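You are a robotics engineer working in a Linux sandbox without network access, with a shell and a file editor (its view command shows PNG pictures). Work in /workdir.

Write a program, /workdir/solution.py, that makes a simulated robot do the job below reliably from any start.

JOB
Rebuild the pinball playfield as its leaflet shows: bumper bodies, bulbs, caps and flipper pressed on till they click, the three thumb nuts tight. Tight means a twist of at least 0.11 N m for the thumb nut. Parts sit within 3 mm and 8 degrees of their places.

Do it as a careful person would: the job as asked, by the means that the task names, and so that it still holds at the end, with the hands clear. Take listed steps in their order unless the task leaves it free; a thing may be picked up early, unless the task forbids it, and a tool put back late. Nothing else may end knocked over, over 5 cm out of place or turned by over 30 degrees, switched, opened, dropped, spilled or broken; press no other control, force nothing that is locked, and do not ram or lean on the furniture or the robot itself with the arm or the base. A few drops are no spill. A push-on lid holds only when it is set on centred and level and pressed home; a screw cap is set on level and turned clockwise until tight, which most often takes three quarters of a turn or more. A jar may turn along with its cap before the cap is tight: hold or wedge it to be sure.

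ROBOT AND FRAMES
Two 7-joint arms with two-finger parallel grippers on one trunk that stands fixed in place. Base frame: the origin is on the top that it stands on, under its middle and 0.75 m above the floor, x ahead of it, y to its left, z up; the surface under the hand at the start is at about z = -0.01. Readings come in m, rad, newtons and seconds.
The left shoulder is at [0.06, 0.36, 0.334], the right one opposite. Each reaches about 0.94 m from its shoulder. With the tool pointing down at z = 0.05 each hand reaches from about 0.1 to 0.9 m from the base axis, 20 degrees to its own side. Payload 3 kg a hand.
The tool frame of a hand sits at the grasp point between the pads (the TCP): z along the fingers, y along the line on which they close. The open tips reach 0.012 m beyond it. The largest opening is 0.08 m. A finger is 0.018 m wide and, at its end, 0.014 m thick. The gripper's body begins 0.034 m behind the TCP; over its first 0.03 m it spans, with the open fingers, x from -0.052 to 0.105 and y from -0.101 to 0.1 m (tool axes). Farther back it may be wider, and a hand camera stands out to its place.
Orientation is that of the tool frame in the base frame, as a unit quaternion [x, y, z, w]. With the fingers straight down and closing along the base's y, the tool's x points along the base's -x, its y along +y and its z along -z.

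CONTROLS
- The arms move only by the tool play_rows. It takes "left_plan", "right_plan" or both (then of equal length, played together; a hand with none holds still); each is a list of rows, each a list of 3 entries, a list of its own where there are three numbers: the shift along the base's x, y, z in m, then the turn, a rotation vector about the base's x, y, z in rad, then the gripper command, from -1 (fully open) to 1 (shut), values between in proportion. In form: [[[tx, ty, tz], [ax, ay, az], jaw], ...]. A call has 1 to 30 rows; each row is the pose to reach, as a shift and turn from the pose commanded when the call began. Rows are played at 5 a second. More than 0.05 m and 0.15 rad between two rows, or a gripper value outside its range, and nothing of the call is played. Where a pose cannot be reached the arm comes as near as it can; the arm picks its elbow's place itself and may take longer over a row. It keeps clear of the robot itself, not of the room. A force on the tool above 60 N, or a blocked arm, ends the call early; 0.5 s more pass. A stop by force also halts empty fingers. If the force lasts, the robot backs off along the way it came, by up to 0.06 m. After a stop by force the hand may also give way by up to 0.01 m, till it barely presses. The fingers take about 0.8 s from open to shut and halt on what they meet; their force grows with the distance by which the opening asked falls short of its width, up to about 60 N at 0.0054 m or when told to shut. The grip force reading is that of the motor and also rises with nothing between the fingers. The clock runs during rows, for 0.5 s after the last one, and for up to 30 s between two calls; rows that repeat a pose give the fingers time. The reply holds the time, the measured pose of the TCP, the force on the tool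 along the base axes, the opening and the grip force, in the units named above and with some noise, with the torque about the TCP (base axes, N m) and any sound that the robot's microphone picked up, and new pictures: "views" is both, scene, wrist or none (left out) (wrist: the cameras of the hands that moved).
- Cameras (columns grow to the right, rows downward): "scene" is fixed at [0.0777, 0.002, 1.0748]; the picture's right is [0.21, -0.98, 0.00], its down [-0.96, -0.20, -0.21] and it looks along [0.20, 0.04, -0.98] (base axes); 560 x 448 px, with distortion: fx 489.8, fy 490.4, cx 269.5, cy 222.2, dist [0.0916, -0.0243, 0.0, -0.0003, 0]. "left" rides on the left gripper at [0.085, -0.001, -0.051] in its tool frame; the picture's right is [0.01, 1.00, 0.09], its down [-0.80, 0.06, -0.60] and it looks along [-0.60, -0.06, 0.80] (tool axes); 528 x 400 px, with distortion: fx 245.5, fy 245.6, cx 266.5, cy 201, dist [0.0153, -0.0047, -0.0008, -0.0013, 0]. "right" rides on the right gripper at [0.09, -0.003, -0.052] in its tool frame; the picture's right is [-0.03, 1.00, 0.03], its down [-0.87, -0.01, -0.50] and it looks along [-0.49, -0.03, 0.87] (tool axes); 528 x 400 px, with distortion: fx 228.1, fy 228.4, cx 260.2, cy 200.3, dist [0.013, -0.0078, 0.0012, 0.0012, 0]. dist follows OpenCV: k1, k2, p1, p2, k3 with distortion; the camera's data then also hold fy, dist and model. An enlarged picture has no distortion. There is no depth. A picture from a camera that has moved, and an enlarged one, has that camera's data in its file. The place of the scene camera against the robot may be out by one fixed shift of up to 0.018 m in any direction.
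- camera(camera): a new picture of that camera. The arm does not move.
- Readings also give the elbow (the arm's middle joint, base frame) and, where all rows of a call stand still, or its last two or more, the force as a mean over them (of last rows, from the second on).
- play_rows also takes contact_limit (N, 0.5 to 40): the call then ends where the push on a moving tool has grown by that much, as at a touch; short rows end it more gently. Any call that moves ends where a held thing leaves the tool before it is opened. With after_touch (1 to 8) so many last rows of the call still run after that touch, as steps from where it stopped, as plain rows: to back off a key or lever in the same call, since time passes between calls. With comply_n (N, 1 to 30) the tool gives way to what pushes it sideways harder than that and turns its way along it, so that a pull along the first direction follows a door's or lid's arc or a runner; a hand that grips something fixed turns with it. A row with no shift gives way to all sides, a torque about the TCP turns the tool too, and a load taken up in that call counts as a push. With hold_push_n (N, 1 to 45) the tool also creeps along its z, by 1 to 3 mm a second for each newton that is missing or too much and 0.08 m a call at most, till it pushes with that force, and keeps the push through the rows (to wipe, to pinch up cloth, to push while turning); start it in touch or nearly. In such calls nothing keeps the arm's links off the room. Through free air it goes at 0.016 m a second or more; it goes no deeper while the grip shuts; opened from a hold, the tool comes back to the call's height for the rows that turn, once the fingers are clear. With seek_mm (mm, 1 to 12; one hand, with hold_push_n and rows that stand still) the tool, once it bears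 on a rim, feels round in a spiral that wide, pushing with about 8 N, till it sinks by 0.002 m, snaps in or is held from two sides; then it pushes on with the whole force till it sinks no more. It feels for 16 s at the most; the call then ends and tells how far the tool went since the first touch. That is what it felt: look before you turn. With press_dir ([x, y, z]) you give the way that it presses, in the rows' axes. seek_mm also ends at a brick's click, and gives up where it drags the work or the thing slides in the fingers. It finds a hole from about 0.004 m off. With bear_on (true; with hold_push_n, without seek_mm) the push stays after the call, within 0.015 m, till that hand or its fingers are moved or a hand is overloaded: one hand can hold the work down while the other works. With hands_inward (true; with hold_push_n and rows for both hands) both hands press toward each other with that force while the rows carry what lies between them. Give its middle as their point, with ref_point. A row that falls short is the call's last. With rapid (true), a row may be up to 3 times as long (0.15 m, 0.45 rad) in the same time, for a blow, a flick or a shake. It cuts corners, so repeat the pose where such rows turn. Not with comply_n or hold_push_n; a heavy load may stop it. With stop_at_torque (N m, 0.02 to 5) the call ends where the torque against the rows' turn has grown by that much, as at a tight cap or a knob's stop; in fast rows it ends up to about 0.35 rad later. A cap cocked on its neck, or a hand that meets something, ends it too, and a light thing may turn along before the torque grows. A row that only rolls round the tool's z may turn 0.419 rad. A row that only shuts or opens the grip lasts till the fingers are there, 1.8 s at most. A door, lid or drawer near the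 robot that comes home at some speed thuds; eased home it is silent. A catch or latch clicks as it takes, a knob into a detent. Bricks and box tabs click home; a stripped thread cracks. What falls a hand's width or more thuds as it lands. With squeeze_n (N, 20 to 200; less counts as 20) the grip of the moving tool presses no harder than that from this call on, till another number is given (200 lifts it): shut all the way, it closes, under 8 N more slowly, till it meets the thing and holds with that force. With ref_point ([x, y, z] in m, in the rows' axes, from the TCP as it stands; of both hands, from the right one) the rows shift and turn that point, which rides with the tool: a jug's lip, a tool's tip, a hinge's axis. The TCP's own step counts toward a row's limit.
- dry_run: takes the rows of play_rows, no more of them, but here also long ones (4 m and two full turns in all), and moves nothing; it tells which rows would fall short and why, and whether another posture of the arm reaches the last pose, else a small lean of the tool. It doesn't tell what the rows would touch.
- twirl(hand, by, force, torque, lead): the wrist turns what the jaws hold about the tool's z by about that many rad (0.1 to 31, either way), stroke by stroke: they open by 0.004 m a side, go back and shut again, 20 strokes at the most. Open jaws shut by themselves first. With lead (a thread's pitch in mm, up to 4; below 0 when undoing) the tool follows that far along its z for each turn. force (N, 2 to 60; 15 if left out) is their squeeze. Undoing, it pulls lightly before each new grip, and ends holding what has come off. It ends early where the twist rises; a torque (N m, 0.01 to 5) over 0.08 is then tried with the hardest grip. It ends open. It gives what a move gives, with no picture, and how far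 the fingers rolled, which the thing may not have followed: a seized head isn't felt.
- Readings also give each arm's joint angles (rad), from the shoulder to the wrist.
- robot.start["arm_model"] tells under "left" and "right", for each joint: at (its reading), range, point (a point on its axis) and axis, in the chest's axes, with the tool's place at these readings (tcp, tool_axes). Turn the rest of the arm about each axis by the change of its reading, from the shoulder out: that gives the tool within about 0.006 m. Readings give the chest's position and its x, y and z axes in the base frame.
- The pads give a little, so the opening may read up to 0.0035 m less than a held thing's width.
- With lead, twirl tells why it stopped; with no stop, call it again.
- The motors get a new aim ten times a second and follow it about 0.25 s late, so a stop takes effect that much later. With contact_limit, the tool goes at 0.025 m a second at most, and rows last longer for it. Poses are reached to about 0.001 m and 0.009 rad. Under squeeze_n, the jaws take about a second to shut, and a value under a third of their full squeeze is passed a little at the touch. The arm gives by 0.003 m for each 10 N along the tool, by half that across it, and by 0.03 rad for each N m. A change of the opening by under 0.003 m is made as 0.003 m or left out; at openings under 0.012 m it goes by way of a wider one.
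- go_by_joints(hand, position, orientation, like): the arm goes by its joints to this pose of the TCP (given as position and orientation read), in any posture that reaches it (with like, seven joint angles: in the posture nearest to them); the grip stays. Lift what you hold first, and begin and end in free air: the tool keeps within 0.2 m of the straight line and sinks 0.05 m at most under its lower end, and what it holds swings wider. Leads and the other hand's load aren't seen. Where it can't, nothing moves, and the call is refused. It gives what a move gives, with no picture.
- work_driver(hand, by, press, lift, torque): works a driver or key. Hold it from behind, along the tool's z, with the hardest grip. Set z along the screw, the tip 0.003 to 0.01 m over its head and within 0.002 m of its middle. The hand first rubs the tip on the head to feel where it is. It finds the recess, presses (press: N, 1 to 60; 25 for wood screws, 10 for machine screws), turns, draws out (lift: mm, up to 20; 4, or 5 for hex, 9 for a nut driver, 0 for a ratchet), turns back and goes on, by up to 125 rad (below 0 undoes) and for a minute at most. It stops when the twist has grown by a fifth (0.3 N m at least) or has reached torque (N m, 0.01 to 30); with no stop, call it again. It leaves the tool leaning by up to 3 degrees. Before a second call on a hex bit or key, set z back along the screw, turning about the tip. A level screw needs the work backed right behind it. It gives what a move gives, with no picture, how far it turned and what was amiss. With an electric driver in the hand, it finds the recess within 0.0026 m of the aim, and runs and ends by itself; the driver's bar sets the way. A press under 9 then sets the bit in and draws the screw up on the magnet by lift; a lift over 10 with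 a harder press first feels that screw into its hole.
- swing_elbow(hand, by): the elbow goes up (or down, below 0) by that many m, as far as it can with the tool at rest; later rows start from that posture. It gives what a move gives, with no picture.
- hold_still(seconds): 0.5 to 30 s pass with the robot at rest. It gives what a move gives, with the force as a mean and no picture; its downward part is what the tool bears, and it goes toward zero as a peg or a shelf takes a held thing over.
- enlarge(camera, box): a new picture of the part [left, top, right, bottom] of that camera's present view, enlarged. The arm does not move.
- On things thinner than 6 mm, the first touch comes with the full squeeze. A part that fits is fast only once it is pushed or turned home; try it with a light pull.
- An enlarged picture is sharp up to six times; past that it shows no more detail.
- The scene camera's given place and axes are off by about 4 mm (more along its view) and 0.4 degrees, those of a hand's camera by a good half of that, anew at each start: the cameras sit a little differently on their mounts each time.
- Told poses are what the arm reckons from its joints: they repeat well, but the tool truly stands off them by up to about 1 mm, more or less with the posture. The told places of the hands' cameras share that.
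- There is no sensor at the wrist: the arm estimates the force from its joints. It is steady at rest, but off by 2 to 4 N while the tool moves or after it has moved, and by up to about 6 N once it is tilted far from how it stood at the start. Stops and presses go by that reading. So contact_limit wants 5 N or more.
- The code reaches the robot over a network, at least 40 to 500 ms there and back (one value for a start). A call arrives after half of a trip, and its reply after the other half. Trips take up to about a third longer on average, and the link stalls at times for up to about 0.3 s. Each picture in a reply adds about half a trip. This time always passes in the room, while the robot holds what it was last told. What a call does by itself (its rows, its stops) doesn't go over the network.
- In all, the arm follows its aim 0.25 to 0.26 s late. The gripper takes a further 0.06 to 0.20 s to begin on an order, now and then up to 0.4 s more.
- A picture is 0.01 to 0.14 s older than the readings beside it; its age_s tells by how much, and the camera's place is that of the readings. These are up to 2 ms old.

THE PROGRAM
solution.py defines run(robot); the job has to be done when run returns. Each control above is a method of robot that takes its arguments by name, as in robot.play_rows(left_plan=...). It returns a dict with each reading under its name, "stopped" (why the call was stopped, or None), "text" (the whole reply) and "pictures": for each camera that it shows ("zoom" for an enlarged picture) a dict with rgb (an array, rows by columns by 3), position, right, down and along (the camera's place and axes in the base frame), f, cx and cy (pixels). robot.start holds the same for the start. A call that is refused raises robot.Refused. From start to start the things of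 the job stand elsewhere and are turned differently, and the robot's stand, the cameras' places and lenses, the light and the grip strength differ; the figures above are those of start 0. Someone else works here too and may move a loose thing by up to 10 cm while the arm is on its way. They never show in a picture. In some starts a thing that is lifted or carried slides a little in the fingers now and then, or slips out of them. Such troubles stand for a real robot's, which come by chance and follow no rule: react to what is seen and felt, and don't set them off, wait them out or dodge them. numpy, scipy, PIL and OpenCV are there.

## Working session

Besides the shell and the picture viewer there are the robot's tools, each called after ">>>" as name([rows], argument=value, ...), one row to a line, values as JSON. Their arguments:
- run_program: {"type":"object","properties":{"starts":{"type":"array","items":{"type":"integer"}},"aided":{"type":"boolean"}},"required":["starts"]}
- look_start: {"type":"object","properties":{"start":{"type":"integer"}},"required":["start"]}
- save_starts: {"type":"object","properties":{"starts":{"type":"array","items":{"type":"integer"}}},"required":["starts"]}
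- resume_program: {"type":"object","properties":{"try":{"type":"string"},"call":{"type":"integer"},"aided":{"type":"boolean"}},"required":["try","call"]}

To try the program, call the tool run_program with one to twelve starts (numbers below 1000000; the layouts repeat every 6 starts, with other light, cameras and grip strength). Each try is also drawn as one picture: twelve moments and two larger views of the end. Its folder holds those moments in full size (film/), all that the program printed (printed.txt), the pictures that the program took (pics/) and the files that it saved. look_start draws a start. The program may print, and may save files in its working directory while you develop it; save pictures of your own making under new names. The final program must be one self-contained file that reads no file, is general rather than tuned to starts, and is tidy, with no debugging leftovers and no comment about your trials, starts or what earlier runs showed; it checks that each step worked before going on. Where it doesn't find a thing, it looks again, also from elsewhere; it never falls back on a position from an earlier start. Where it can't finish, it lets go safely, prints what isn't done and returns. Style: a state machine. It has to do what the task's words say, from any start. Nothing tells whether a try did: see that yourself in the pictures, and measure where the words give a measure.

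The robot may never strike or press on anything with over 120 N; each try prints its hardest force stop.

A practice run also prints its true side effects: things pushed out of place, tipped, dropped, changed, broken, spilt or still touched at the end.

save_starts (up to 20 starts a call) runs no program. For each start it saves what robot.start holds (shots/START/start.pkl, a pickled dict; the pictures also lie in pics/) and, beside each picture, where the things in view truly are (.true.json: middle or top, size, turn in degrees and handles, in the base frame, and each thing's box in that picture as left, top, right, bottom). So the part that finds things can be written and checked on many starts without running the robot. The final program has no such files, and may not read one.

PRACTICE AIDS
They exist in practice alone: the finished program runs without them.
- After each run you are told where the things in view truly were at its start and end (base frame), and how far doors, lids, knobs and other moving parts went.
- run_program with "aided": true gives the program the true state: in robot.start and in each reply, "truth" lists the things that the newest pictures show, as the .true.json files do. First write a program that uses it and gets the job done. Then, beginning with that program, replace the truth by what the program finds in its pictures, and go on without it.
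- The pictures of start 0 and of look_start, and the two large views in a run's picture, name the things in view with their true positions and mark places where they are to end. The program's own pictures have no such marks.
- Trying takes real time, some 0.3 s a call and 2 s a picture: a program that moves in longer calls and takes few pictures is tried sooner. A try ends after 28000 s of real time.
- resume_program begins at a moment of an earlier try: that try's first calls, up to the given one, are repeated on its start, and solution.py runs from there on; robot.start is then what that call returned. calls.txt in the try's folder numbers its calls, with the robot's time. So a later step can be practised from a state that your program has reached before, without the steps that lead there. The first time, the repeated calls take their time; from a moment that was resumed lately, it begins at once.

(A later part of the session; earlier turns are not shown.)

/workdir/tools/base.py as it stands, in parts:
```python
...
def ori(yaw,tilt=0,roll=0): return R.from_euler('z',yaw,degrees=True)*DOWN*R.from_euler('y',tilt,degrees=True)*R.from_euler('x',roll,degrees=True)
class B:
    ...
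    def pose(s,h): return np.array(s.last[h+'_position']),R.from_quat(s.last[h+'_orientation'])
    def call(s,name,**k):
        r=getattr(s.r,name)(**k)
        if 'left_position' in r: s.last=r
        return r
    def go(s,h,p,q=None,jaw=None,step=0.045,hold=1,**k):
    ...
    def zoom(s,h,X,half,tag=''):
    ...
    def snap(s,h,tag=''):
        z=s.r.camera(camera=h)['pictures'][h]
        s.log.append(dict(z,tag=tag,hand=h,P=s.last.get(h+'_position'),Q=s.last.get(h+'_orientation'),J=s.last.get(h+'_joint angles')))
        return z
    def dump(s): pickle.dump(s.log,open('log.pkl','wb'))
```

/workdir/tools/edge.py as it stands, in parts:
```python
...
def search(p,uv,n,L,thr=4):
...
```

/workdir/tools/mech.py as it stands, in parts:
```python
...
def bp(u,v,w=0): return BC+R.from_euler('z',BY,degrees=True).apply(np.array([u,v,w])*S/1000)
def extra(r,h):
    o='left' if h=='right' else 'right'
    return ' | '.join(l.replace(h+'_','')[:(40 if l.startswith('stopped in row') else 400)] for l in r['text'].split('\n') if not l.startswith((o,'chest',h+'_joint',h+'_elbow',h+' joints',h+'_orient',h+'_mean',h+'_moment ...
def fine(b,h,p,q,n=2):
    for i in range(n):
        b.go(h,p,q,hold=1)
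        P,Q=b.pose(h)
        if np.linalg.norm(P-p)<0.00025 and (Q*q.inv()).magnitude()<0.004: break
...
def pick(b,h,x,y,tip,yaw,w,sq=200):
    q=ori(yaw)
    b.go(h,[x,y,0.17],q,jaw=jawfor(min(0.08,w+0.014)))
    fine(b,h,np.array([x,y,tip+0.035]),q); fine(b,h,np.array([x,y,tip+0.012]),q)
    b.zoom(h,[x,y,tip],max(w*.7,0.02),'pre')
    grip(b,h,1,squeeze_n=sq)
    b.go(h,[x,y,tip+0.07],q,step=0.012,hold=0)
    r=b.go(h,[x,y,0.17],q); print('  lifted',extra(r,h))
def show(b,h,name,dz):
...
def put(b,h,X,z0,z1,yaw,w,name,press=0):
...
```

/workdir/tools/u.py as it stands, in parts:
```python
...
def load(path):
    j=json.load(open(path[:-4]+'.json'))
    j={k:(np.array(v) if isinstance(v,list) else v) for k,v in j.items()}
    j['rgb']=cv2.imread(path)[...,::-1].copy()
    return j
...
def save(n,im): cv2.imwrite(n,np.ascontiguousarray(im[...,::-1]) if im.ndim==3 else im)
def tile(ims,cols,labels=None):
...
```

```bash
cd /workdir && tail -n +19 runs/006_start0/printed.txt | sed "s/'truth'.*//; s/| stops so far[^|]*//" | cut -c1-230 | head -48; python3 -c "
import sys,pickle; sys.path.insert(0,'tools')
from u import *
L=pickle.load(open('runs/006_start0/log.pkl','rb'))
D={p['tag']:p for p in L}
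for p in L:
    if p['tag']=='pre': print(p['P'],p['Q'],p['J'])
t=[n+'_'+k for n in ('target','post','shield') for k in ('inhand','side','under','after')]
save('/tmp/a.png',cv2.resize(tile([D[k]['rgb'][::-1,::-1] for k in t],4,t),None,fx=.8,fy=.8,interpolation=cv2.INTER_AREA))
"
```

```text
{'stopped': None, 'text': 'right hand would fall short: row 1 (row 1: the arm would meet the other arm; short by 0.05 m and 0.0 rad; no clear posture reaches the last pose from here; it does with the tool turned by [0.524, 0.0, 0.
  grip position: [0.4447, -0.2558, 0.0383] | force: [1.7, 0.7, -2.7] | grip_width: 0.0086
  lifted position: [0.4438, -0.2563, 0.1704] | force: [2.1, 0.8, -1.0] | grip_width: 0.0086
  down target goal 0.0585 position: [0.4574, -0.0483, 0.0687] | force: [1.0, 0.1, -1.0] | grip_width: 0.0083 | stopped in row 3 (right hand): the force
  push position: [0.4573, -0.0483, 0.059] | force: [-0.7, -3.7, 8.4] | grip_width: 0.0083
  grip position: [0.4572, -0.0483, 0.059] | force: [1.4, -0.5, -0.5] | grip_width: 0.0353
   TRUE {'name': 'purple target', 'centre': [0.457, -0.049, 0.038], 'size': [0.027, 0.01, 0.042], 'yaw': -93.0, 'tilt': 0, 'foot_top_z': [0.018, 0.059]}
go right [ 0.262 -0.151  0.036] err [ 0.  -0.1 37.6]
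go right [ 0.262 -0.151  0.036] err [ 0.1 -0.3 34.5]
go right [ 0.262 -0.151  0.013] err [-0.1 -0.5 56.8]
go right [ 0.262 -0.151  0.013] err [ 0.  -0.6 56.2]
  grip position: [0.262, -0.1517, 0.0692] | force: [1.0, 0.7, -0.7] | grip_width: 0.0
  lifted position: [0.2614, -0.1518, 0.1709] | force: [-0.4, -0.2, -2.9] | grip_width: 0.0
  down flipper goal 0.0515 position: [0.3368, 0.0418, 0.0466] | force: [2.5, 0.9, -1.6] | grip_width: 0.0
  push position: [0.3366, 0.042, 0.0409] | force: [-5.3, -7.3, 30.7] | grip_width: 0.0
  grip position: [0.3277, 0.0656, 0.0419] | force: [0.4, 0.9, -2.3] | grip_width: 0.0468 | stopped in row 1 (right hand): the force
  grip position: [0.2488, 0.134, 0.0149] | force: [2.7, -0.1, -0.5] | grip_width: 0.0144 
  lifted position: [0.2495, 0.1343, 0.17] | force: [2.4, -0.5, -1.9] | grip_width: 0.0144 
  down post goal 0.0535 position: [0.4016, -0.0571, 0.087] | force: [3.1, 1.1, -0.8] | grip_width: 0.014 | stopped in row 3 (right hand): the force
  push position: [0.4016, -0.0574, 0.0533] | force: [1.4, -0.4, -3.0] | grip_width: 0.014 
  grip position: [0.4012, -0.0576, 0.0522] | force: [1.1, -1.0, -3.1] | grip_width: 0.023 
   TRUE {'name': 'green post', 'centre': [0.402, -0.057, 0.041], 'size': [0.015, 0.015, 0.025], 'yaw': 85.0, 'tilt': 0, 'foot_top_z': [0.029, 0.053]}
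  grip position: [0.2072, 0.061, 0.0153] | force: [1.3, -1.7, -1.0] | grip_width: 0.0137 
  lifted position: [0.2071, 0.0618, 0.1697] | force: [1.2, 0.9, -2.0] | grip_width: 0.0137 
  down post goal 0.0535 position: [0.3406, -0.0529, 0.0877] | force: [2.6, -0.2, -1.1] | grip_width: 0.0137 | stopped in row 3 (right hand): the force
  push position: [0.3408, -0.0532, 0.0877] | force: [1.5, -0.5, 11.7] | grip_width: 0.0137 
  grip position: [0.3407, -0.0532, 0.0875] | force: [2.7, -0.6, -2.3] | grip_width: 0.0227 
go right [ 0.341 -0.053  0.148] err [ 0.  -0.5 -4.4]
   TRUE {'name': 'green post', 'centre': [0.34, -0.054, 0.041], 'size': [0.015, 0.015, 0.025], 'yaw': 56.0, 'tilt': 0, 'foot_top_z': [0.029, 0.053]}
  grip position: [0.1691, 0.1813, 0.0152] | force: [1.9, -0.5, -3.2] | grip_width: 0.014 
  lifted position: [0.1688, 0.1807, 0.17] | force: [2.1, 1.0, -2.1] | grip_width: 0.014 
  down post goal 0.0535 position: [0.3234, -0.0172, 0.0535] | force: [2.8, 0.8, -0.8] | grip_width: 0.014 | stopped in row 11 (right hand): the forc
  grip position: [0.3234, -0.0173, 0.0535] | force: [2.9, 0.6, -1.7] | grip_width: 0.023 
   TRUE {'name': 'green post', 'centre': [0.324, -0.018, 0.041], 'size': [0.015, 0.015, 0.025], 'yaw': 93.0, 'tilt': 0, 'foot_top_z': [0.029, 0.053]}
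  grip position: [0.3396, -0.1795, 0.0123] | force: [2.1, 1.8, -1.2] | grip_width: 0.0529 
  lifted position: [0.34, -0.1788, 0.1703] | force: [1.6, -1.1, -3.6] | grip_width: 0.0529 
  down shield goal 0.0657 position: [0.3369, -0.0358, 0.0667] | force: [2.8, -0.9, 1.4] | grip_width: 0.0529 | stopped in row 5 (right hand): the force
  grip position: [0.3369, -0.0358, 0.0666] | force: [3.3, 0.1, -1.4] | grip_width: 0.0619 
   TRUE {'name': 'green post', 'centre': [0.34, -0.054, 0.041], 'size': [0.015, 0.015, 0.025], 'yaw': 56.0, 'tilt': 0, 'foot_top_z': [0.029, 0.053]}
  grip position: [0.2453, -0.0706, 0.0193] | force: [1.6, 0.0, -1.7] | grip_width: 0.0 
  lifted position: [0.2435, -0.0719, 0.1698] | force: [1.4, 1.3, -0.8] | grip_width: 0.0 
position: [0.4011, -0.0575, 0.0751] | force: [3.2, -1.8, 0.1] | grip_width: 0.0 | stopped in row 6 (right hand): the force
position: [0.4012, -0.0574, 0.0751] | force: [2.6, -2.6, 4.7] | grip_width: 0.0 
330.8 position: [0.4012, -0.0575, 0.0751] | force: [3.7, -0.9, -1.2] | grip_width: 0.0 | fingers rolled: 0.0 | strokes: 0 | stopped: the jaws are shut, and hold nothing
[{'name': 'thumb nut', 'centre': [0.17, -0.008, -0.003], 'size': [0.017, 0.017, 0.012], 'yaw': 115.0, 'tilt': 0, 'foot_top_z': [-0.01, 0.003]}]
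334.1 position: [0.4012, -0.0574, 0.0751] | force: [3.8, -0.9, -1.2] | grip_width: 0.0 | fingers rolled: 0.0 | strokes: 0 | stopped: the jaws are shut, and hold nothing
[{'name': 'thumb nut', 'centre': [0.17, -0.008, -0.003], 'size': [0.017, 0.017, 0.012], 'yaw': 115.0, 'tilt': 0, 'foot_top_z': [-0.01, 0.003]}]
337.4 position: [0.4012, -0.0574, 0.0751] | force: [3.6, -0.8, -1.2] | grip_width: 0.0 | fingers rolled: 0.0 | strokes: 0 | stopped: the jaws are shut, and hold nothing
[0.4448, -0.2558, 0.0384] [-0.688, 0.726, 0.001, 0.001] [0.506, 0.304, -0.169, 2.686, 0.325, 0.164, -1.491]
[0.262, -0.1516, 0.0692] [-0.635, 0.772, -0.001, -0.001] [2.41, -0.033, -1.705, 3.033, -0.311, 0.112, -0.363]
[0.2488, 0.134, 0.015] [-0.705, 0.709, -0.001, -0.001] [1.642, 0.611, -0.37, 2.22, 0.562, 0.401, -0.757]
[0.2072, 0.061, 0.0152] [-0.706, 0.708, -0.001, 0.003] [2.857, -1.567, -1.854, 2.402, -1.784, 1.379, 0.571]
[0.1691, 0.1813, 0.0153] [-0.706, 0.708, 0.001, 0.001] [1.936, 0.695, -0.503, 2.124, 0.712, 0.49, -0.681]
[0.3396, -0.1795, 0.0124] [0.029, 1.0, -0.001, 0.002] [1.166, 0.389, -0.318, 2.73, 1.241, 0.12, -0.311]
[0.2459, -0.0702, 0.0203] [-0.705, 0.708, -0.018, 0.033] [2.834, -0.66, -2.159, 2.691, -1.637, 0.557, 0.6]
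```

View /tmp/a.png

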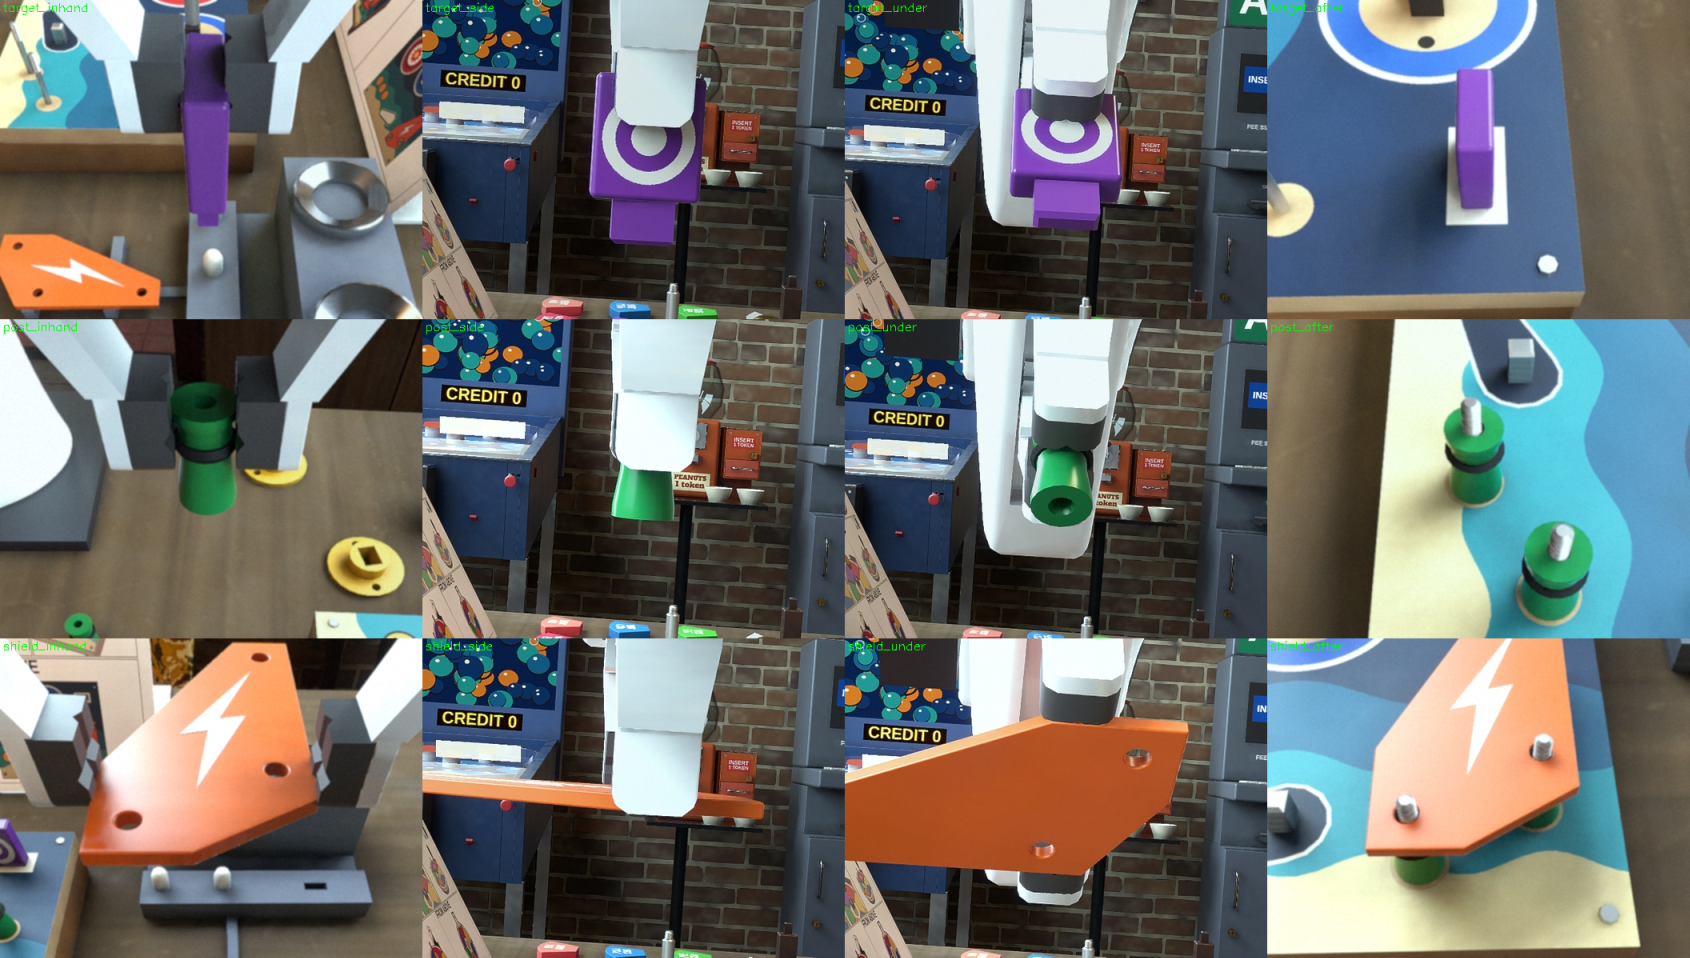

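View /workdir/runs/006_start0/film.png

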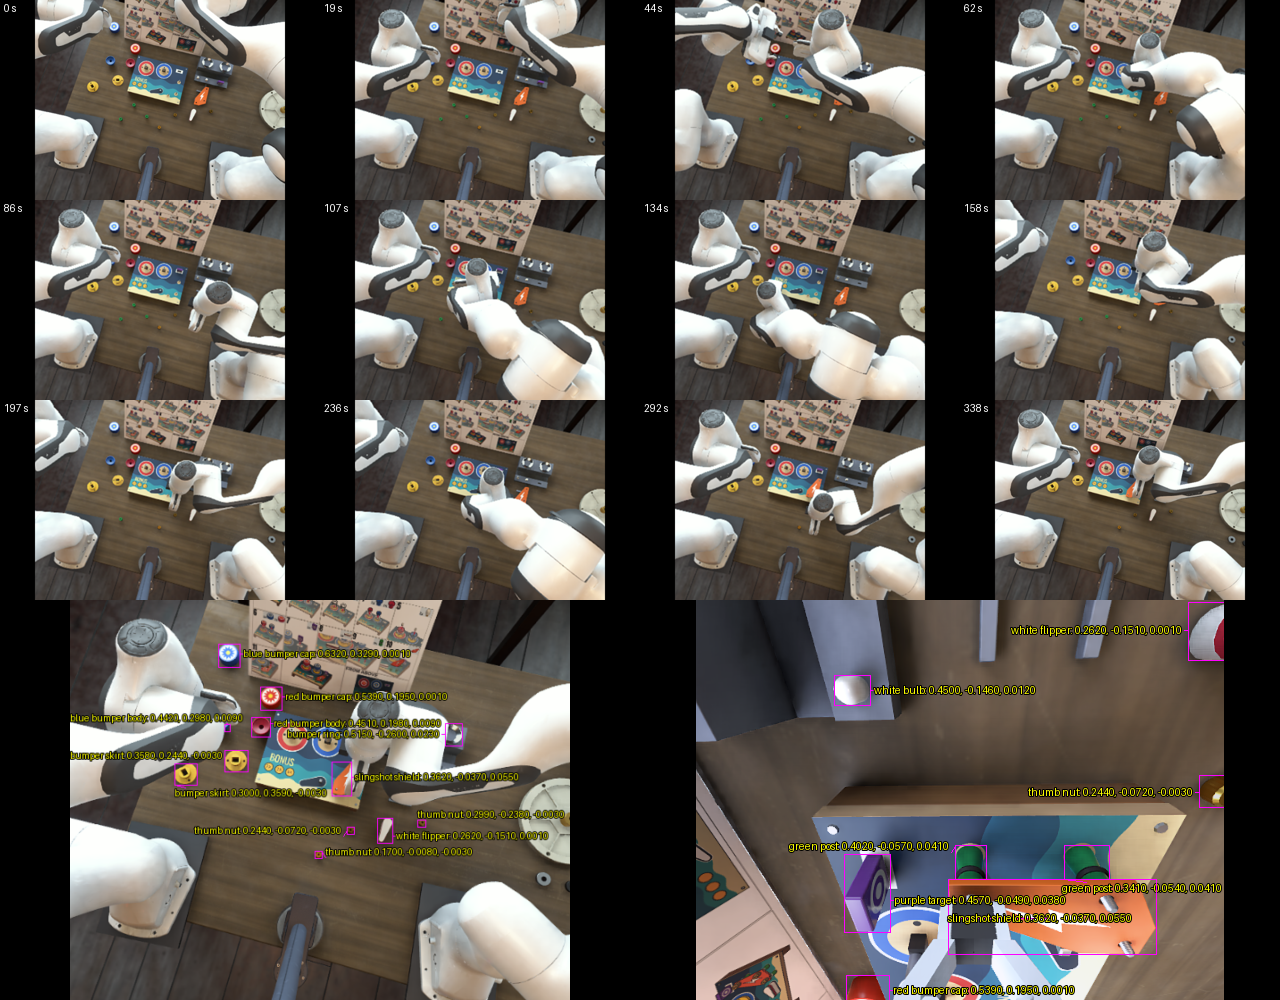

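```bash
cd /workdir && cat tools/base.py > solution.py; cat >> solution.py <<'EOF'
def run(robot):
    b=B(robot)
    b.go('right',[0.42,-0.2,0.3],ori(0)); b.go('left',[0.42,0.45,0.35],ori(0))
    b.go('right',[0.36,-0.1,0.2],ori(160)); b.snap('right','trunk1')
    b.go('right',[0.33,0.08,0.2],ori(200)); b.snap('right','trunk2')
    b.go('right',[0.36,0.15,0.2],ori(140)); b.snap('right','base1')
    b.go('right',[0.45,-0.1,0.25],ori(70,-15)); b.snap('right','leaf')
    b.go('right',[0.45,-0.35,0.35],ori(-70,-15)); b.snap('right','rightside')
    b.go('left',[0.42,0.35,0.35],ori(70,-15)); b.snap('left','leftside')
    b.go('right',[0.45,-0.5,0.38],ori(0)); b.go('left',[0.42,0.15,0.2],ori(-90))
    b.dump()
    P,Q=b.pose('left'); out={}
    pts=[(x,y) for x in (.15,.19,.23,.27,.31,.35) for y in (.42,.36,.3,.24,.18,.12)]+[(x,y) for x in (.11,.14,.17,.2,.25) for y in (.06,0,-.08)]+[(x,y) for x in (.19,.23,.27,.33) for y in (-.2,-.28,-.36)]
    t=time.time()
    for x,y in pts:
        for yaw in (45,0,-45,-90,-135,-180,-225):
            w=[0,0,np.radians(yaw+90)]
            r=robot.dry_run(left_plan=[[list(np.array([x,y,.12])-P),w,-1],[list(np.array([x,y,.01])-P),w,-1]])
            out[x,y,yaw]=r['text']
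        if time.time()-t>1200: break
    print(len(out),time.time()-t)
    pickle.dump(out,open('reach.pkl','wb'))
EOF
```

```text
(no output)
```

>>> run_program(starts=[2], aided=true)

```text
start 2: the program ran to its end; ended at 125 s after 457 calls; force stops 0; side effects: none; picture: runs/007_start2/film.png
truly, at the start (base frame, m): bumper skirt middle [0.267, 0.252, 0.006], turned -59.0 degrees; bumper ring middle [0.534, -0.114, 0.034], turned -79.0 degrees; bumper skirt middle [0.188, 0.357, 0.006], turned -146.0 degrees; bumper ring middle [0.551, -0.206, 0.034], turned -79.0 degrees; green post middle [0.152, 0.214, 0.012], turned 69.0 degrees; green post middle [0.184, 0.076, 0.012], turned 74.0 degrees; green post middle [0.141, 0.115, 0.012], turned 96.0 degrees; slingshot shield middle [0.37, -0.163, 0.011], turned -76.0 degrees; purple target middle [0.474, -0.221, 0.028], turned -79.0 degrees; red bumper body middle [0.355, 0.27, 0.019], turned 117.0 degrees; white bulb middle [0.452, -0.102, 0.022], turned 101.0 degrees; red bumper cap middle [0.444, 0.297, 0.01], turned 95.0 degrees; blue bumper body middle [0.339, 0.378, 0.019], turned 91.0 degrees; white bulb middle [0.461, -0.149, 0.022], turned 101.0 degrees; blue bumper cap middle [0.443, 0.428, 0.01], turned 77.0 degrees; thumb nut middle [0.233, -0.085, 0.005], turned 126.0 degrees
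truly, at the end (base frame, m): bumper skirt middle [0.267, 0.252, 0.006], turned -59.0 degrees; bumper ring middle [0.534, -0.114, 0.034], turned -79.0 degrees; bumper skirt middle [0.188, 0.357, 0.006], turned -146.0 degrees; bumper ring middle [0.551, -0.206, 0.034], turned -79.0 degrees; green post middle [0.152, 0.214, 0.012], turned 69.0 degrees; green post middle [0.184, 0.076, 0.012], turned 74.0 degrees; green post middle [0.141, 0.115, 0.012], turned 96.0 degrees; slingshot shield middle [0.37, -0.163, 0.011], turned -76.0 degrees; purple target middle [0.474, -0.221, 0.028], turned -79.0 degrees; red bumper body middle [0.355, 0.27, 0.019], turned 117.0 degrees; white bulb middle [0.452, -0.102, 0.022], turned 101.0 degrees; red bumper cap middle [0.444, 0.297, 0.01], turned 95.0 degrees; blue bumper body middle [0.339, 0.378, 0.019], turned 91.0 degrees; white bulb middle [0.461, -0.149, 0.022], turned 101.0 degrees; blue bumper cap middle [0.443, 0.428, 0.01], turned 77.0 degrees; thumb nut middle [0.233, -0.085, 0.005], turned 126.0 degrees
441 105.89046621322632
```

```bash
cd /workdir && D=$(ls -d runs/*/ | tail -1) && python3 -c "
import sys,pickle,re; sys.path.insert(0,'tools')
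from u import *
o=pickle.load(open('$D/reach.pkl','rb'))
def code(t):
    if t.startswith('every'): return 'OK'
    m=re.search(r'\(row (\d): (.*?); short by ([\d.]+) m and ([\d.]+) rad; (.*)',t)
    if not m: return t
    why=m[2]; c='B' if 'body' in why else 'O' if 'other' in why else 'S' if 'itself' in why else 'J' if 'joint' in why else 'R'
    W.add(why); rest=m[5]; W.add(re.sub(r'[-\d.]+','#',rest))
    return c+m[1]+('' if rest.startswith('no ') else '+P')+('+t' if 'turned' in rest else '')
W=set()
for p in sorted({k[:2] for k in o},key=lambda p:(-p[1],p[0])):
    print('%.2f %5.2f r=%.2f'%(*p,np.hypot(p[0]-.06,p[1]-.36)),' '.join('%-5s'%code(o[p+(y,)]) for y in (45,0,-45,-90,-135,-180,-225)))
print(W)
L=pickle.load(open('$D/log.pkl','rb'))
save('/tmp/a.png',tile([p['rgb'][::-1,::-1] for p in L],3,[p['tag'] for p in L]))
"
```

```text
0.15  0.42 r=0.11 J1    J1    J1    J1    J1    J1    J1   
0.19  0.42 r=0.14 B1    J1    J1    J1    J1+t  J1+t  B1   
0.23  0.42 r=0.18 B1+t  B1+t  J1+t  J1+t  J1+P  B1+P  B1+t 
0.27  0.42 r=0.22 B1+P  B1+P  B1+P  B1+P  B1+P  B1+P  J1+P 
0.31  0.42 r=0.26 B1+P  B1+P  B1+P  B1+P  B1+P  J1+P  B1+P 
0.35  0.42 r=0.30 OK    OK    OK    OK    OK    OK    B2+P 
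0.15  0.36 r=0.09 J1    J1    J1    J1    J1    J1    J1   
0.19  0.36 r=0.13 B1    J1    B1    J1    J1    J1+t  B1   
0.23  0.36 r=0.17 B1+t  B1+t  J1+P  J1+t  J1+P  B1+P  B1+t 
0.27  0.36 r=0.21 J1+P  B1+t  J1+P  J1+P  J1+P  B1+P  J1+P 
0.31  0.36 r=0.25 B1+P  B1+P  B1+P  B1+P  B1+P  J1+P  B1+P 
0.35  0.36 r=0.29 OK    OK    OK    OK    OK    J2+P  J2+P 
0.15  0.30 r=0.11 J1    J1    J1    J1    J1    J1    J1   
0.19  0.30 r=0.14 J1    J1    J1    J1    J1    J1+t  J1+t 
0.23  0.30 r=0.18 J1+t  J1+t  J1+t  J1+t  J1+t  J1+P  J1+P 
0.27  0.30 r=0.22 B1+P  B1+P  J1+P  J1+P  J1+P  B1+P  J1+P 
0.31  0.30 r=0.26 B1+P  J1+P  J1+P  J1+P  J1+P  J1+P  B1+P 
0.35  0.30 r=0.30 OK    OK    OK    OK    OK    OK    J2+P 
0.15  0.24 r=0.15 J1    J1+t  J1    J1+t  J1    J1+t  J1+t 
0.19  0.24 r=0.18 J1+t  J1+P  J1+t  J1+P  J1+t  J1+P  J1+P 
0.23  0.24 r=0.21 J1+P  J1+P  J1+t  J1+P  J1+P  J1+P  J1+P 
0.27  0.24 r=0.24 J1+P  J1+P  J1+P  J1+P  J1+P  J1+P  B1+P 
0.31  0.24 r=0.28 OK    OK    OK    OK    OK    J2+P  B2+P 
0.35  0.24 r=0.31 OK    OK    OK    OK    OK    OK    OK   
0.15  0.18 r=0.20 J1+t  J1+P  J1+t  J1+P  J1+t  J1+P  J1+P 
0.19  0.18 r=0.22 J1+P  J1+P  J1+P  J1+P  J1+P  J1+P  J1+P 
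0.23  0.18 r=0.25 J1+P  J1+P  J1+P  J1+P  J1+P  J1+P  J1+P 
0.27  0.18 r=0.28 OK    OK    OK    OK    OK    OK    B1+P 
0.31  0.18 r=0.31 OK    OK    OK    OK    OK    OK    OK   
0.35  0.18 r=0.34 OK    OK    OK    OK    OK    OK    OK   
0.15  0.12 r=0.26 J1+P  J1+P  J1+P  J1+P  J1+P  J1+P  J1+P 
0.19  0.12 r=0.27 OK    OK    OK    OK    OK    OK    J2+P 
0.23  0.12 r=0.29 OK    OK    OK    OK    OK    OK    J2+P 
0.27  0.12 r=0.32 OK    OK    OK    OK    OK    OK    OK   
0.31  0.12 r=0.35 OK    OK    OK    OK    OK    OK    OK   
0.35  0.12 r=0.38 OK    OK    OK    OK    OK    OK    OK   
0.11  0.06 r=0.30 B2+t  OK    B2+t  B2+t  OK    OK    B2+t 
0.14  0.06 r=0.31 OK    OK    OK    OK    OK    OK    OK   
0.17  0.06 r=0.32 OK    OK    OK    OK    OK    OK    OK   
0.20  0.06 r=0.33 OK    OK    OK    OK    OK    OK    OK   
0.25  0.06 r=0.36 OK    OK    OK    OK    OK    OK    OK   
0.11  0.00 r=0.36 J2+P  B2+t  OK    B2+t  OK    OK    OK   
0.14  0.00 r=0.37 B2+P  B2+t  OK    B2+t  OK    OK    OK   
0.17  0.00 r=0.38 OK    OK    OK    OK    OK    OK    OK   
0.20  0.00 r=0.39 OK    OK    OK    OK    OK    OK    OK   
0.25  0.00 r=0.41 OK    OK    OK    OK    OK    OK    OK   
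0.11 -0.08 r=0.44 B1+t  OK    B2+t  OK    B2+t  OK    OK   
0.14 -0.08 r=0.45 OK    OK    OK    OK    OK    OK    OK   
0.17 -0.08 r=0.45 OK    OK    OK    OK    OK    OK    OK   
0.20 -0.08 r=0.46 OK    OK    OK    OK    OK    OK    OK   
0.25 -0.08 r=0.48 OK    OK    OK    OK    OK    OK    OK   
0.19 -0.20 r=0.57 B2+t  OK    B2+t  OK    OK    OK    OK   
0.23 -0.20 r=0.59 OK    OK    OK    OK    OK    OK    OK   
0.27 -0.20 r=0.60 OK    OK    OK    OK    OK    OK    OK   
0.33 -0.20 r=0.62 OK    OK    OK    OK    OK    OK    OK   
0.19 -0.28 r=0.65 O1    B2+t  O1    B1    B2+t  B2+t  O1   
0.23 -0.28 r=0.66 O1+t  B2+t  B2+t  B2+t  OK    OK    B2+t 
0.27 -0.28 r=0.67 OK    OK    OK    OK    OK    OK    OK   
0.33 -0.28 r=0.69 OK    OK    OK    OK    OK    OK    OK   
0.19 -0.36 r=0.73 O1    O1    O1    O1    O1    O1    O1   
0.23 -0.36 r=0.74 O1+t  O1    OK    O1    OK    OK    B2+t 
0.27 -0.36 r=0.75 OK    B2+t  OK    OK    OK    OK    OK   
0.33 -0.36 r=0.77 OK    OK    OK    OK    OK    OK    OK   
{'joint 7 at its end (1 is at the shoulder)', 'joint 4, 7 at its end (1 is at the shoulder)', "the arm would meet the robot's body", 'no clear posture reaches the last pose from here; it does with the tool turned by [#, #, #] rad about the base axes)', 'another posture of the arm reaches the last pose)', 'no clear posture reaches the last pose from here)', 'joint 3, 7 at its end (1 is at the shoulder)', 'the arm would meet the other arm', 'joint 2, 4 at its end (1 is at the shoulder)', 'joint 4 at its end (1 is at the shoulder)'}
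```

View /tmp/a.png

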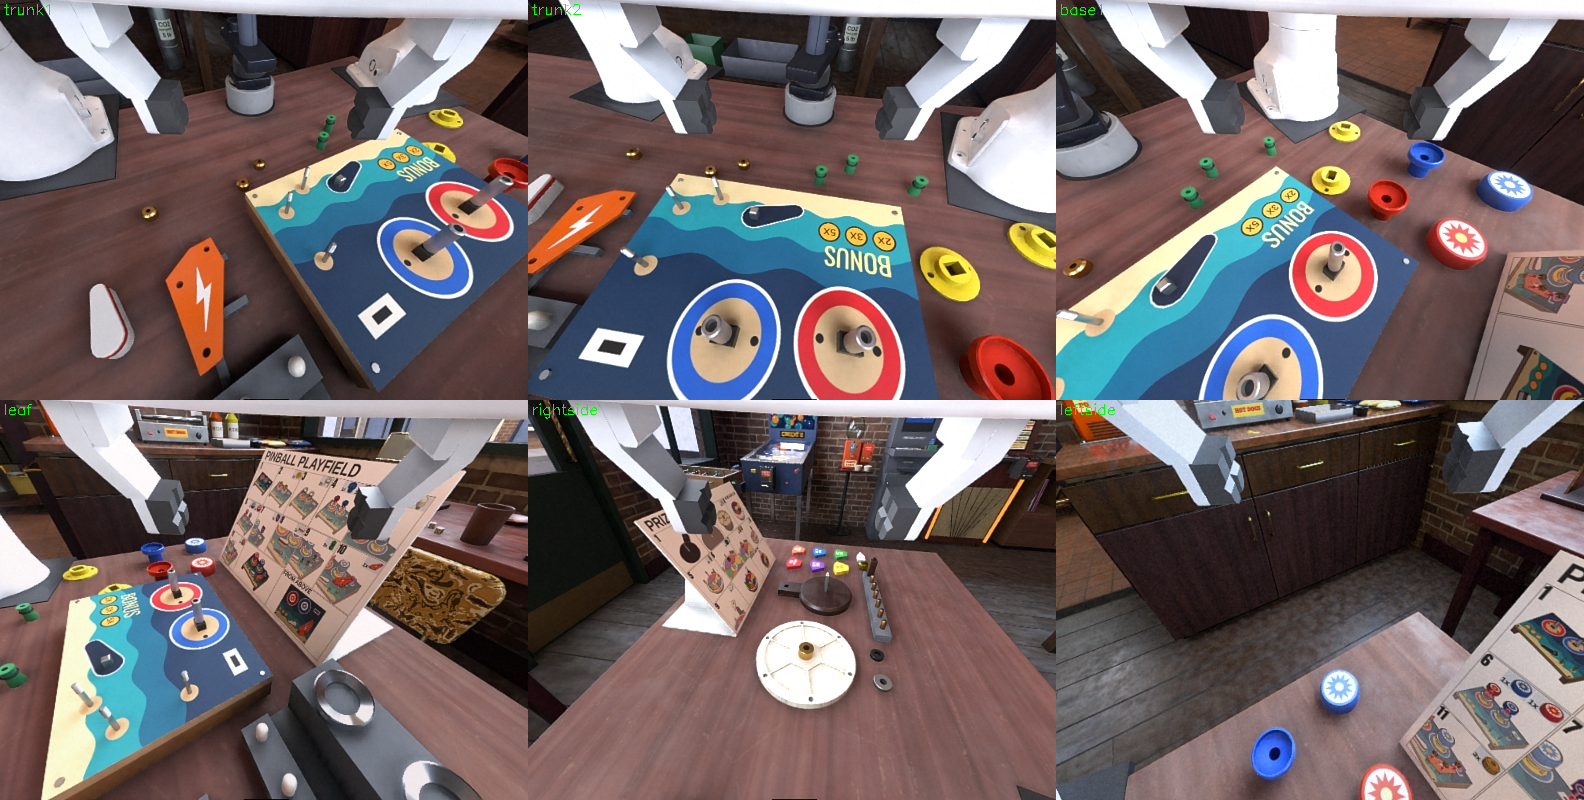

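```bash
cd /workdir && sed -n '183,200p' runs/006_start0/calls.txt | tr '\n' ';'; cat tools/base.py tools/mech.py > solution.py; cat >> solution.py <<'EOF'
def run(robot):
    b=B(robot); Y=BY+90; zb=BC[2]
    try:
        b.go('left',[.4,.42,.25],ori(0))
        pick(b,'right',0.244,-0.072,-0.0075,0,0.017); show(b,'right','nut',0.0)
        h='right'; X=bp(107,12); q=ori(Y+90)
        b.go(h,[X[0],X[1],0.17],q); fine(b,h,np.array([X[0],X[1],zb+0.015+0.038]),q,4); b.zoom(h,X+[0,0,.035],.025,'nut_hover')
        r=b.go(h,[X[0],X[1],zb+0.015+0.026],q,step=0.002,hold=0,contact_limit=5); print(extra(r,h))
        r=b.call('play_rows',right_plan=[[[0,0,0],[0,0,0],1]]*5,hold_push_n=5); print(extra(r,h)); b.zoom(h,X+[0,0,.035],.025,'nut_on')
        for i in range(4):
            print([t for t in robot.camera(camera=h).get('truth',[]) if 'nut' in t['name'] and t['centre'][2]>.03])
            r=b.call('twirl',hand=h,by=12,force=20,torque=0.16,lead=1.0); print(r['t'],extra(r,h),r['right_orientation'],r['right_moment']); b.zoom(h,X+[0,0,.035],.025,'nut_tw%d'%i)
            if r['stopped']: break
        P,Q=b.pose(h); b.go(h,P+[0,0,.08]); b.go('right',[.45,-.5,.35],ori(0))
        b.go('left',[.35,0,.2],ori(-60))
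        pick(b,'left',0.262,-0.151,0.001,-101,0.06); b.go('left',[.4,0.1,.25]); show(b,'left','flipper',0.005)
        put(b,'left',bp(25.6-18.7,-56-5.4),zb+0.023+0.018,zb+0.023,Y+20,0.06,'flipper',30); b.go('left',[.4,.42,.35],ori(0))
        b.go('left',[.25,.72,.4],ori(50)); b.go('right',[.36,.2,.2],ori(150))
        P,Q=b.pose('right')
        for X in ([.188,.357],[.175,.30],[.20,.41]):
          for yaw in (0,45,90,135,160,180,200,225):
            s=''
            for t in (-40,-25,-12,0,12,22):
                w=(ori(yaw,t)*Q.inv()).as_rotvec()
                r=robot.dry_run(right_plan=[[list(np.array(X+[.08])-P),list(w),0],[list(np.array(X+[.015])-P),list(w),0]])['text']
                s+=' OK' if r.startswith('every') else ' B ' if 'body' in r else ' O ' if 'other arm' in r else ' J ' if 'joint' in r else ' R '
            print(X,yaw,s)
    finally:
        b.dump()
EOF
```

```text
183 275.5 s play_rows;184 276.8 s play_rows;185 277.1 s camera;186 279.1 s play_rows;187 279.5 s camera;188 281.2 s play_rows;189 282.7 s play_rows;190 283.1 s enlarge;191 284.5 s play_rows;192 288.1 s play_rows;193 290.6 s play_rows;194 291.8 s play_rows;195 293.0 s play_rows;196 294.2 s play_rows;197 294.5 s enlarge;198 296.5 s play_rows;199 298.1 s play_rows;200 299.7 s play_rows;
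```

>>> resume_program(try="runs/006_start0", call=191, aided=true)

```text
start 0: the program ran to its end; ended at 638 s after 223 calls; force stops 1, the hardest at 78 N; side effects: none; picture: runs/008_start0/film.png
truly, at the start (base frame, m): bumper skirt middle [0.358, 0.244, -0.003], turned -80.0 degrees; bumper ring middle [0.52, -0.174, 0.023], turned -93.0 degrees; bumper skirt middle [0.3, 0.359, -0.003], turned -139.0 degrees; bumper ring middle [0.515, -0.26, 0.023], turned -93.0 degrees; green post middle [0.169, 0.181, 0.003], turned 95.0 degrees; green post middle [0.249, 0.134, 0.003], turned 88.0 degrees; green post middle [0.207, 0.061, 0.003], turned 57.0 degrees; slingshot shield middle [0.365, -0.18, 0.002], turned -93.0 degrees; purple target middle [0.444, -0.256, 0.017], turned -93.0 degrees; red bumper body middle [0.451, 0.198, 0.009], turned 68.0 degrees; white bulb middle [0.45, -0.146, 0.012], turned 87.0 degrees; red bumper cap middle [0.539, 0.195, 0.001], turned 77.0 degrees; blue bumper body middle [0.442, 0.298, 0.009], turned 66.0 degrees; white bulb middle [0.447, -0.189, 0.012], turned 87.0 degrees; blue bumper cap middle [0.632, 0.329, 0.001], turned 63.0 degrees; thumb nut middle [0.17, -0.008, -0.003], turned 115.0 degrees
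truly, at the end (base frame, m): bumper skirt middle [0.358, 0.244, -0.003], turned -80.0 degrees; bumper ring middle [0.52, -0.174, 0.023], turned -93.0 degrees; bumper skirt middle [0.3, 0.359, -0.003], turned -139.0 degrees; bumper ring middle [0.515, -0.26, 0.023], turned -93.0 degrees; green post middle [0.324, -0.018, 0.041], turned 93.0 degrees; slingshot shield middle [0.362, -0.037, 0.055], turned -93.0 degrees; purple target middle [0.457, -0.049, 0.038], turned -93.0 degrees; red bumper body middle [0.451, 0.198, 0.009], turned 68.0 degrees; white bulb middle [0.45, -0.146, 0.012], turned 87.0 degrees; red bumper cap middle [0.539, 0.195, 0.001], turned 77.0 degrees; blue bumper body middle [0.442, 0.298, 0.009], turned 66.0 degrees; white bulb middle [0.447, -0.189, 0.012], turned 87.0 degrees; blue bumper cap middle [0.632, 0.329, 0.001], turned 63.0 degrees; thumb nut middle [0.17, -0.008, -0.003], turned 115.0 degrees; thumb nut middle [0.401, -0.057, 0.063], turned -132.0 degrees; white flipper middle [0.338, 0.044, 0.047], turned 89.0 degrees
2.4, -0.6, -2.0] | grip_width: 0.0256 | stops so far: 1, the hardest at 78 N | fingers rolled: 12.008 | strokes: 6 [0.858, -0.513, -0.006, -0.001] [0.0, 0.24, -0.05]
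[]
428.3 position: [0.4015, -0.0575, 0.0726] | force: [1.3, 0.7, -1.4] | grip_width: 0.0256 | stops so far: 1, the hardest at 78 N | fingers rolled: 12.008 | strokes: 6 [0.966, -0.259, -0.005, 0.001] [-0.17, 0.15, -0.13]
[]
471.2 position: [0.4009, -0.0576, 0.0709] | force: [3.6, 0.5, -1.7] | grip_width: 0.0256 | stops so far: 1, the hardest at 78 N | fingers rolled: 12.008 | strokes: 5 [-0.018, 1.0, 0.008, -0.003] [-0.02, 0.46, -0.07]
[]
519.1 position: [0.401, -0.0575, 0.0701] | force: [1.7, 0.9, -2.4] | grip_width: 0.0256 | stops so far: 1, the hardest at 78 N | fingers rolled: 7.383 | strokes: 5 | stopped: the twist at the wrist rose to the torque asked for [0.986, -0.167, -0.007, -0.007] [-0.2, 0.29, -0.13]
  grip position: [0.2618, -0.1509, 0.0129] | force: [0.1, -0.7, 2.8] | grip_width: 0.059 | stops so far: 1, the hardest at 78 N
  lifted position: [0.2627, -0.1504, 0.1703] | force: [-0.1, -0.5, 0.2] | grip_width: 0.059 | stops so far: 1, the hardest at 78 N
  down flipper goal 0.0515 position: [0.3369, 0.0417, 0.0634] | force: [-0.8, 1.0, 1.3] | grip_width: 0.059 | stops so far: 1, the hardest at 78 N | stopped in row 3 (left hand): the force 
  push position: [0.3371, 0.0418, 0.0632] | force: [-8.5, 8.4, 31.5] | grip_width: 0.059 | stops so far: 1, the hardest at 78 N
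  grip position: [0.3372, 0.0419, 0.063] | force: [-1.6, 1.0, 1.9] | grip_width: 0.068 | stops so far: 1, the hardest at 78 N
go left [0.337 0.042 0.123] err [-0.4 -0.3 -8. ]
[0.188, 0.357] 0  O  O  O  O  O  O 
[0.188, 0.357] 45  B  B  B  O  O  O 
[0.188, 0.357] 90  B  B  B  O  O  O 
[0.188, 0.357] 135  B  B  B  O  O  O 
[0.188, 0.357] 160  OK B  O  O  O  O 
[0.188, 0.357] 180  OK B  O  O  O  O 
[0.188, 0.357] 200  R  O  O  O  O  O 
[0.188, 0.357] 225  R  O  O  O  O  O 
[0.175, 0.3] 0  B  O  O  B  B  O 
[0.175, 0.3] 45  B  B  B  B  O  O 
[0.175, 0.3] 90  B  B  B  O  O  O 
[0.175, 0.3] 135  OK B  B  O  O  O 
[0.175, 0.3] 160  OK B  B  O  O  O 
[0.175, 0.3] 180  OK B  B  O  O  O 
[0.175, 0.3] 200  B  B  B  O  O  O 
[0.175, 0.3] 225  B  O  O  O  O  O 
[0.2, 0.41] 0  O  O  O  O  O  O 
[0.2, 0.41] 45  B  B  B  O  O  O 
[0.2, 0.41] 90  B  B  B  O  O  O 
[0.2, 0.41] 135  B  B  O  O  O  O 
[0.2, 0.41] 160  OK O  O  O  O  O 
[0.2, 0.41] 180  R  O  O  O  O  O 
[0.2, 0.41] 200  R  O  O  O  O  O 
[0.2, 0.41] 225  R  O  O  O  O  O
```

```bash
cd /workdir && D=$(ls -d runs/*/ | tail -1) && sed "s/| stops so far[^|]*//" $D/printed.txt | cut -c1-400 | head -20; python3 -c "
import sys,pickle; sys.path.insert(0,'tools')
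from u import *
L=pickle.load(open('$D/log.pkl','rb'))
L=[p for p in L if 'hand' not in p['tag'].replace('inhand','')]
save('/tmp/a.png',cv2.resize(tile([p['rgb'][::-1,::-1] for p in L],4,[p['tag'] for p in L]),None,fx=.75,fy=.75,interpolation=cv2.INTER_AREA))
"
```

```text
  grip position: [0.2444, -0.0719, 0.0043] | force: [2.4, 0.7, -1.5] | grip_width: 0.0155 
  lifted position: [0.2452, -0.0725, 0.1692] | force: [2.2, 0.2, -2.5] | grip_width: 0.0155 
position: [0.4014, -0.0563, 0.0771] | force: [2.5, 0.9, -2.4] | grip_width: 0.0151 | stopped in row 5 (right hand): the force
position: [0.4014, -0.0563, 0.0771] | force: [2.1, 2.5, 2.8] | grip_width: 0.0151 
[]
377.8 position: [0.4014, -0.0575, 0.0747] | force: [2.4, -0.6, -2.0] | grip_width: 0.0256 | fingers rolled: 12.008 | strokes: 6 [0.858, -0.513, -0.006, -0.001] [0.0, 0.24, -0.05]
[]
428.3 position: [0.4015, -0.0575, 0.0726] | force: [1.3, 0.7, -1.4] | grip_width: 0.0256 | fingers rolled: 12.008 | strokes: 6 [0.966, -0.259, -0.005, 0.001] [-0.17, 0.15, -0.13]
[]
471.2 position: [0.4009, -0.0576, 0.0709] | force: [3.6, 0.5, -1.7] | grip_width: 0.0256 | fingers rolled: 12.008 | strokes: 5 [-0.018, 1.0, 0.008, -0.003] [-0.02, 0.46, -0.07]
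[]
519.1 position: [0.401, -0.0575, 0.0701] | force: [1.7, 0.9, -2.4] | grip_width: 0.0256 | fingers rolled: 7.383 | strokes: 5 | stopped: the twist at the wrist rose to the torque asked for [0.986, -0.167, -0.007, -0.007] [-0.2, 0.29, -0.13]
  grip position: [0.2618, -0.1509, 0.0129] | force: [0.1, -0.7, 2.8] | grip_width: 0.059 
  lifted position: [0.2627, -0.1504, 0.1703] | force: [-0.1, -0.5, 0.2] | grip_width: 0.059 
  down flipper goal 0.0515 position: [0.3369, 0.0417, 0.0634] | force: [-0.8, 1.0, 1.3] | grip_width: 0.059 | stopped in row 3 (left hand): the force 
  push position: [0.3371, 0.0418, 0.0632] | force: [-8.5, 8.4, 31.5] | grip_width: 0.059 
  grip position: [0.3372, 0.0419, 0.063] | force: [-1.6, 1.0, 1.9] | grip_width: 0.068 
go left [0.337 0.042 0.123] err [-0.4 -0.3 -8. ]
[0.188, 0.357] 0  O  O  O  O  O  O 
[0.188, 0.357] 45  B  B  B  O  O  O 
```

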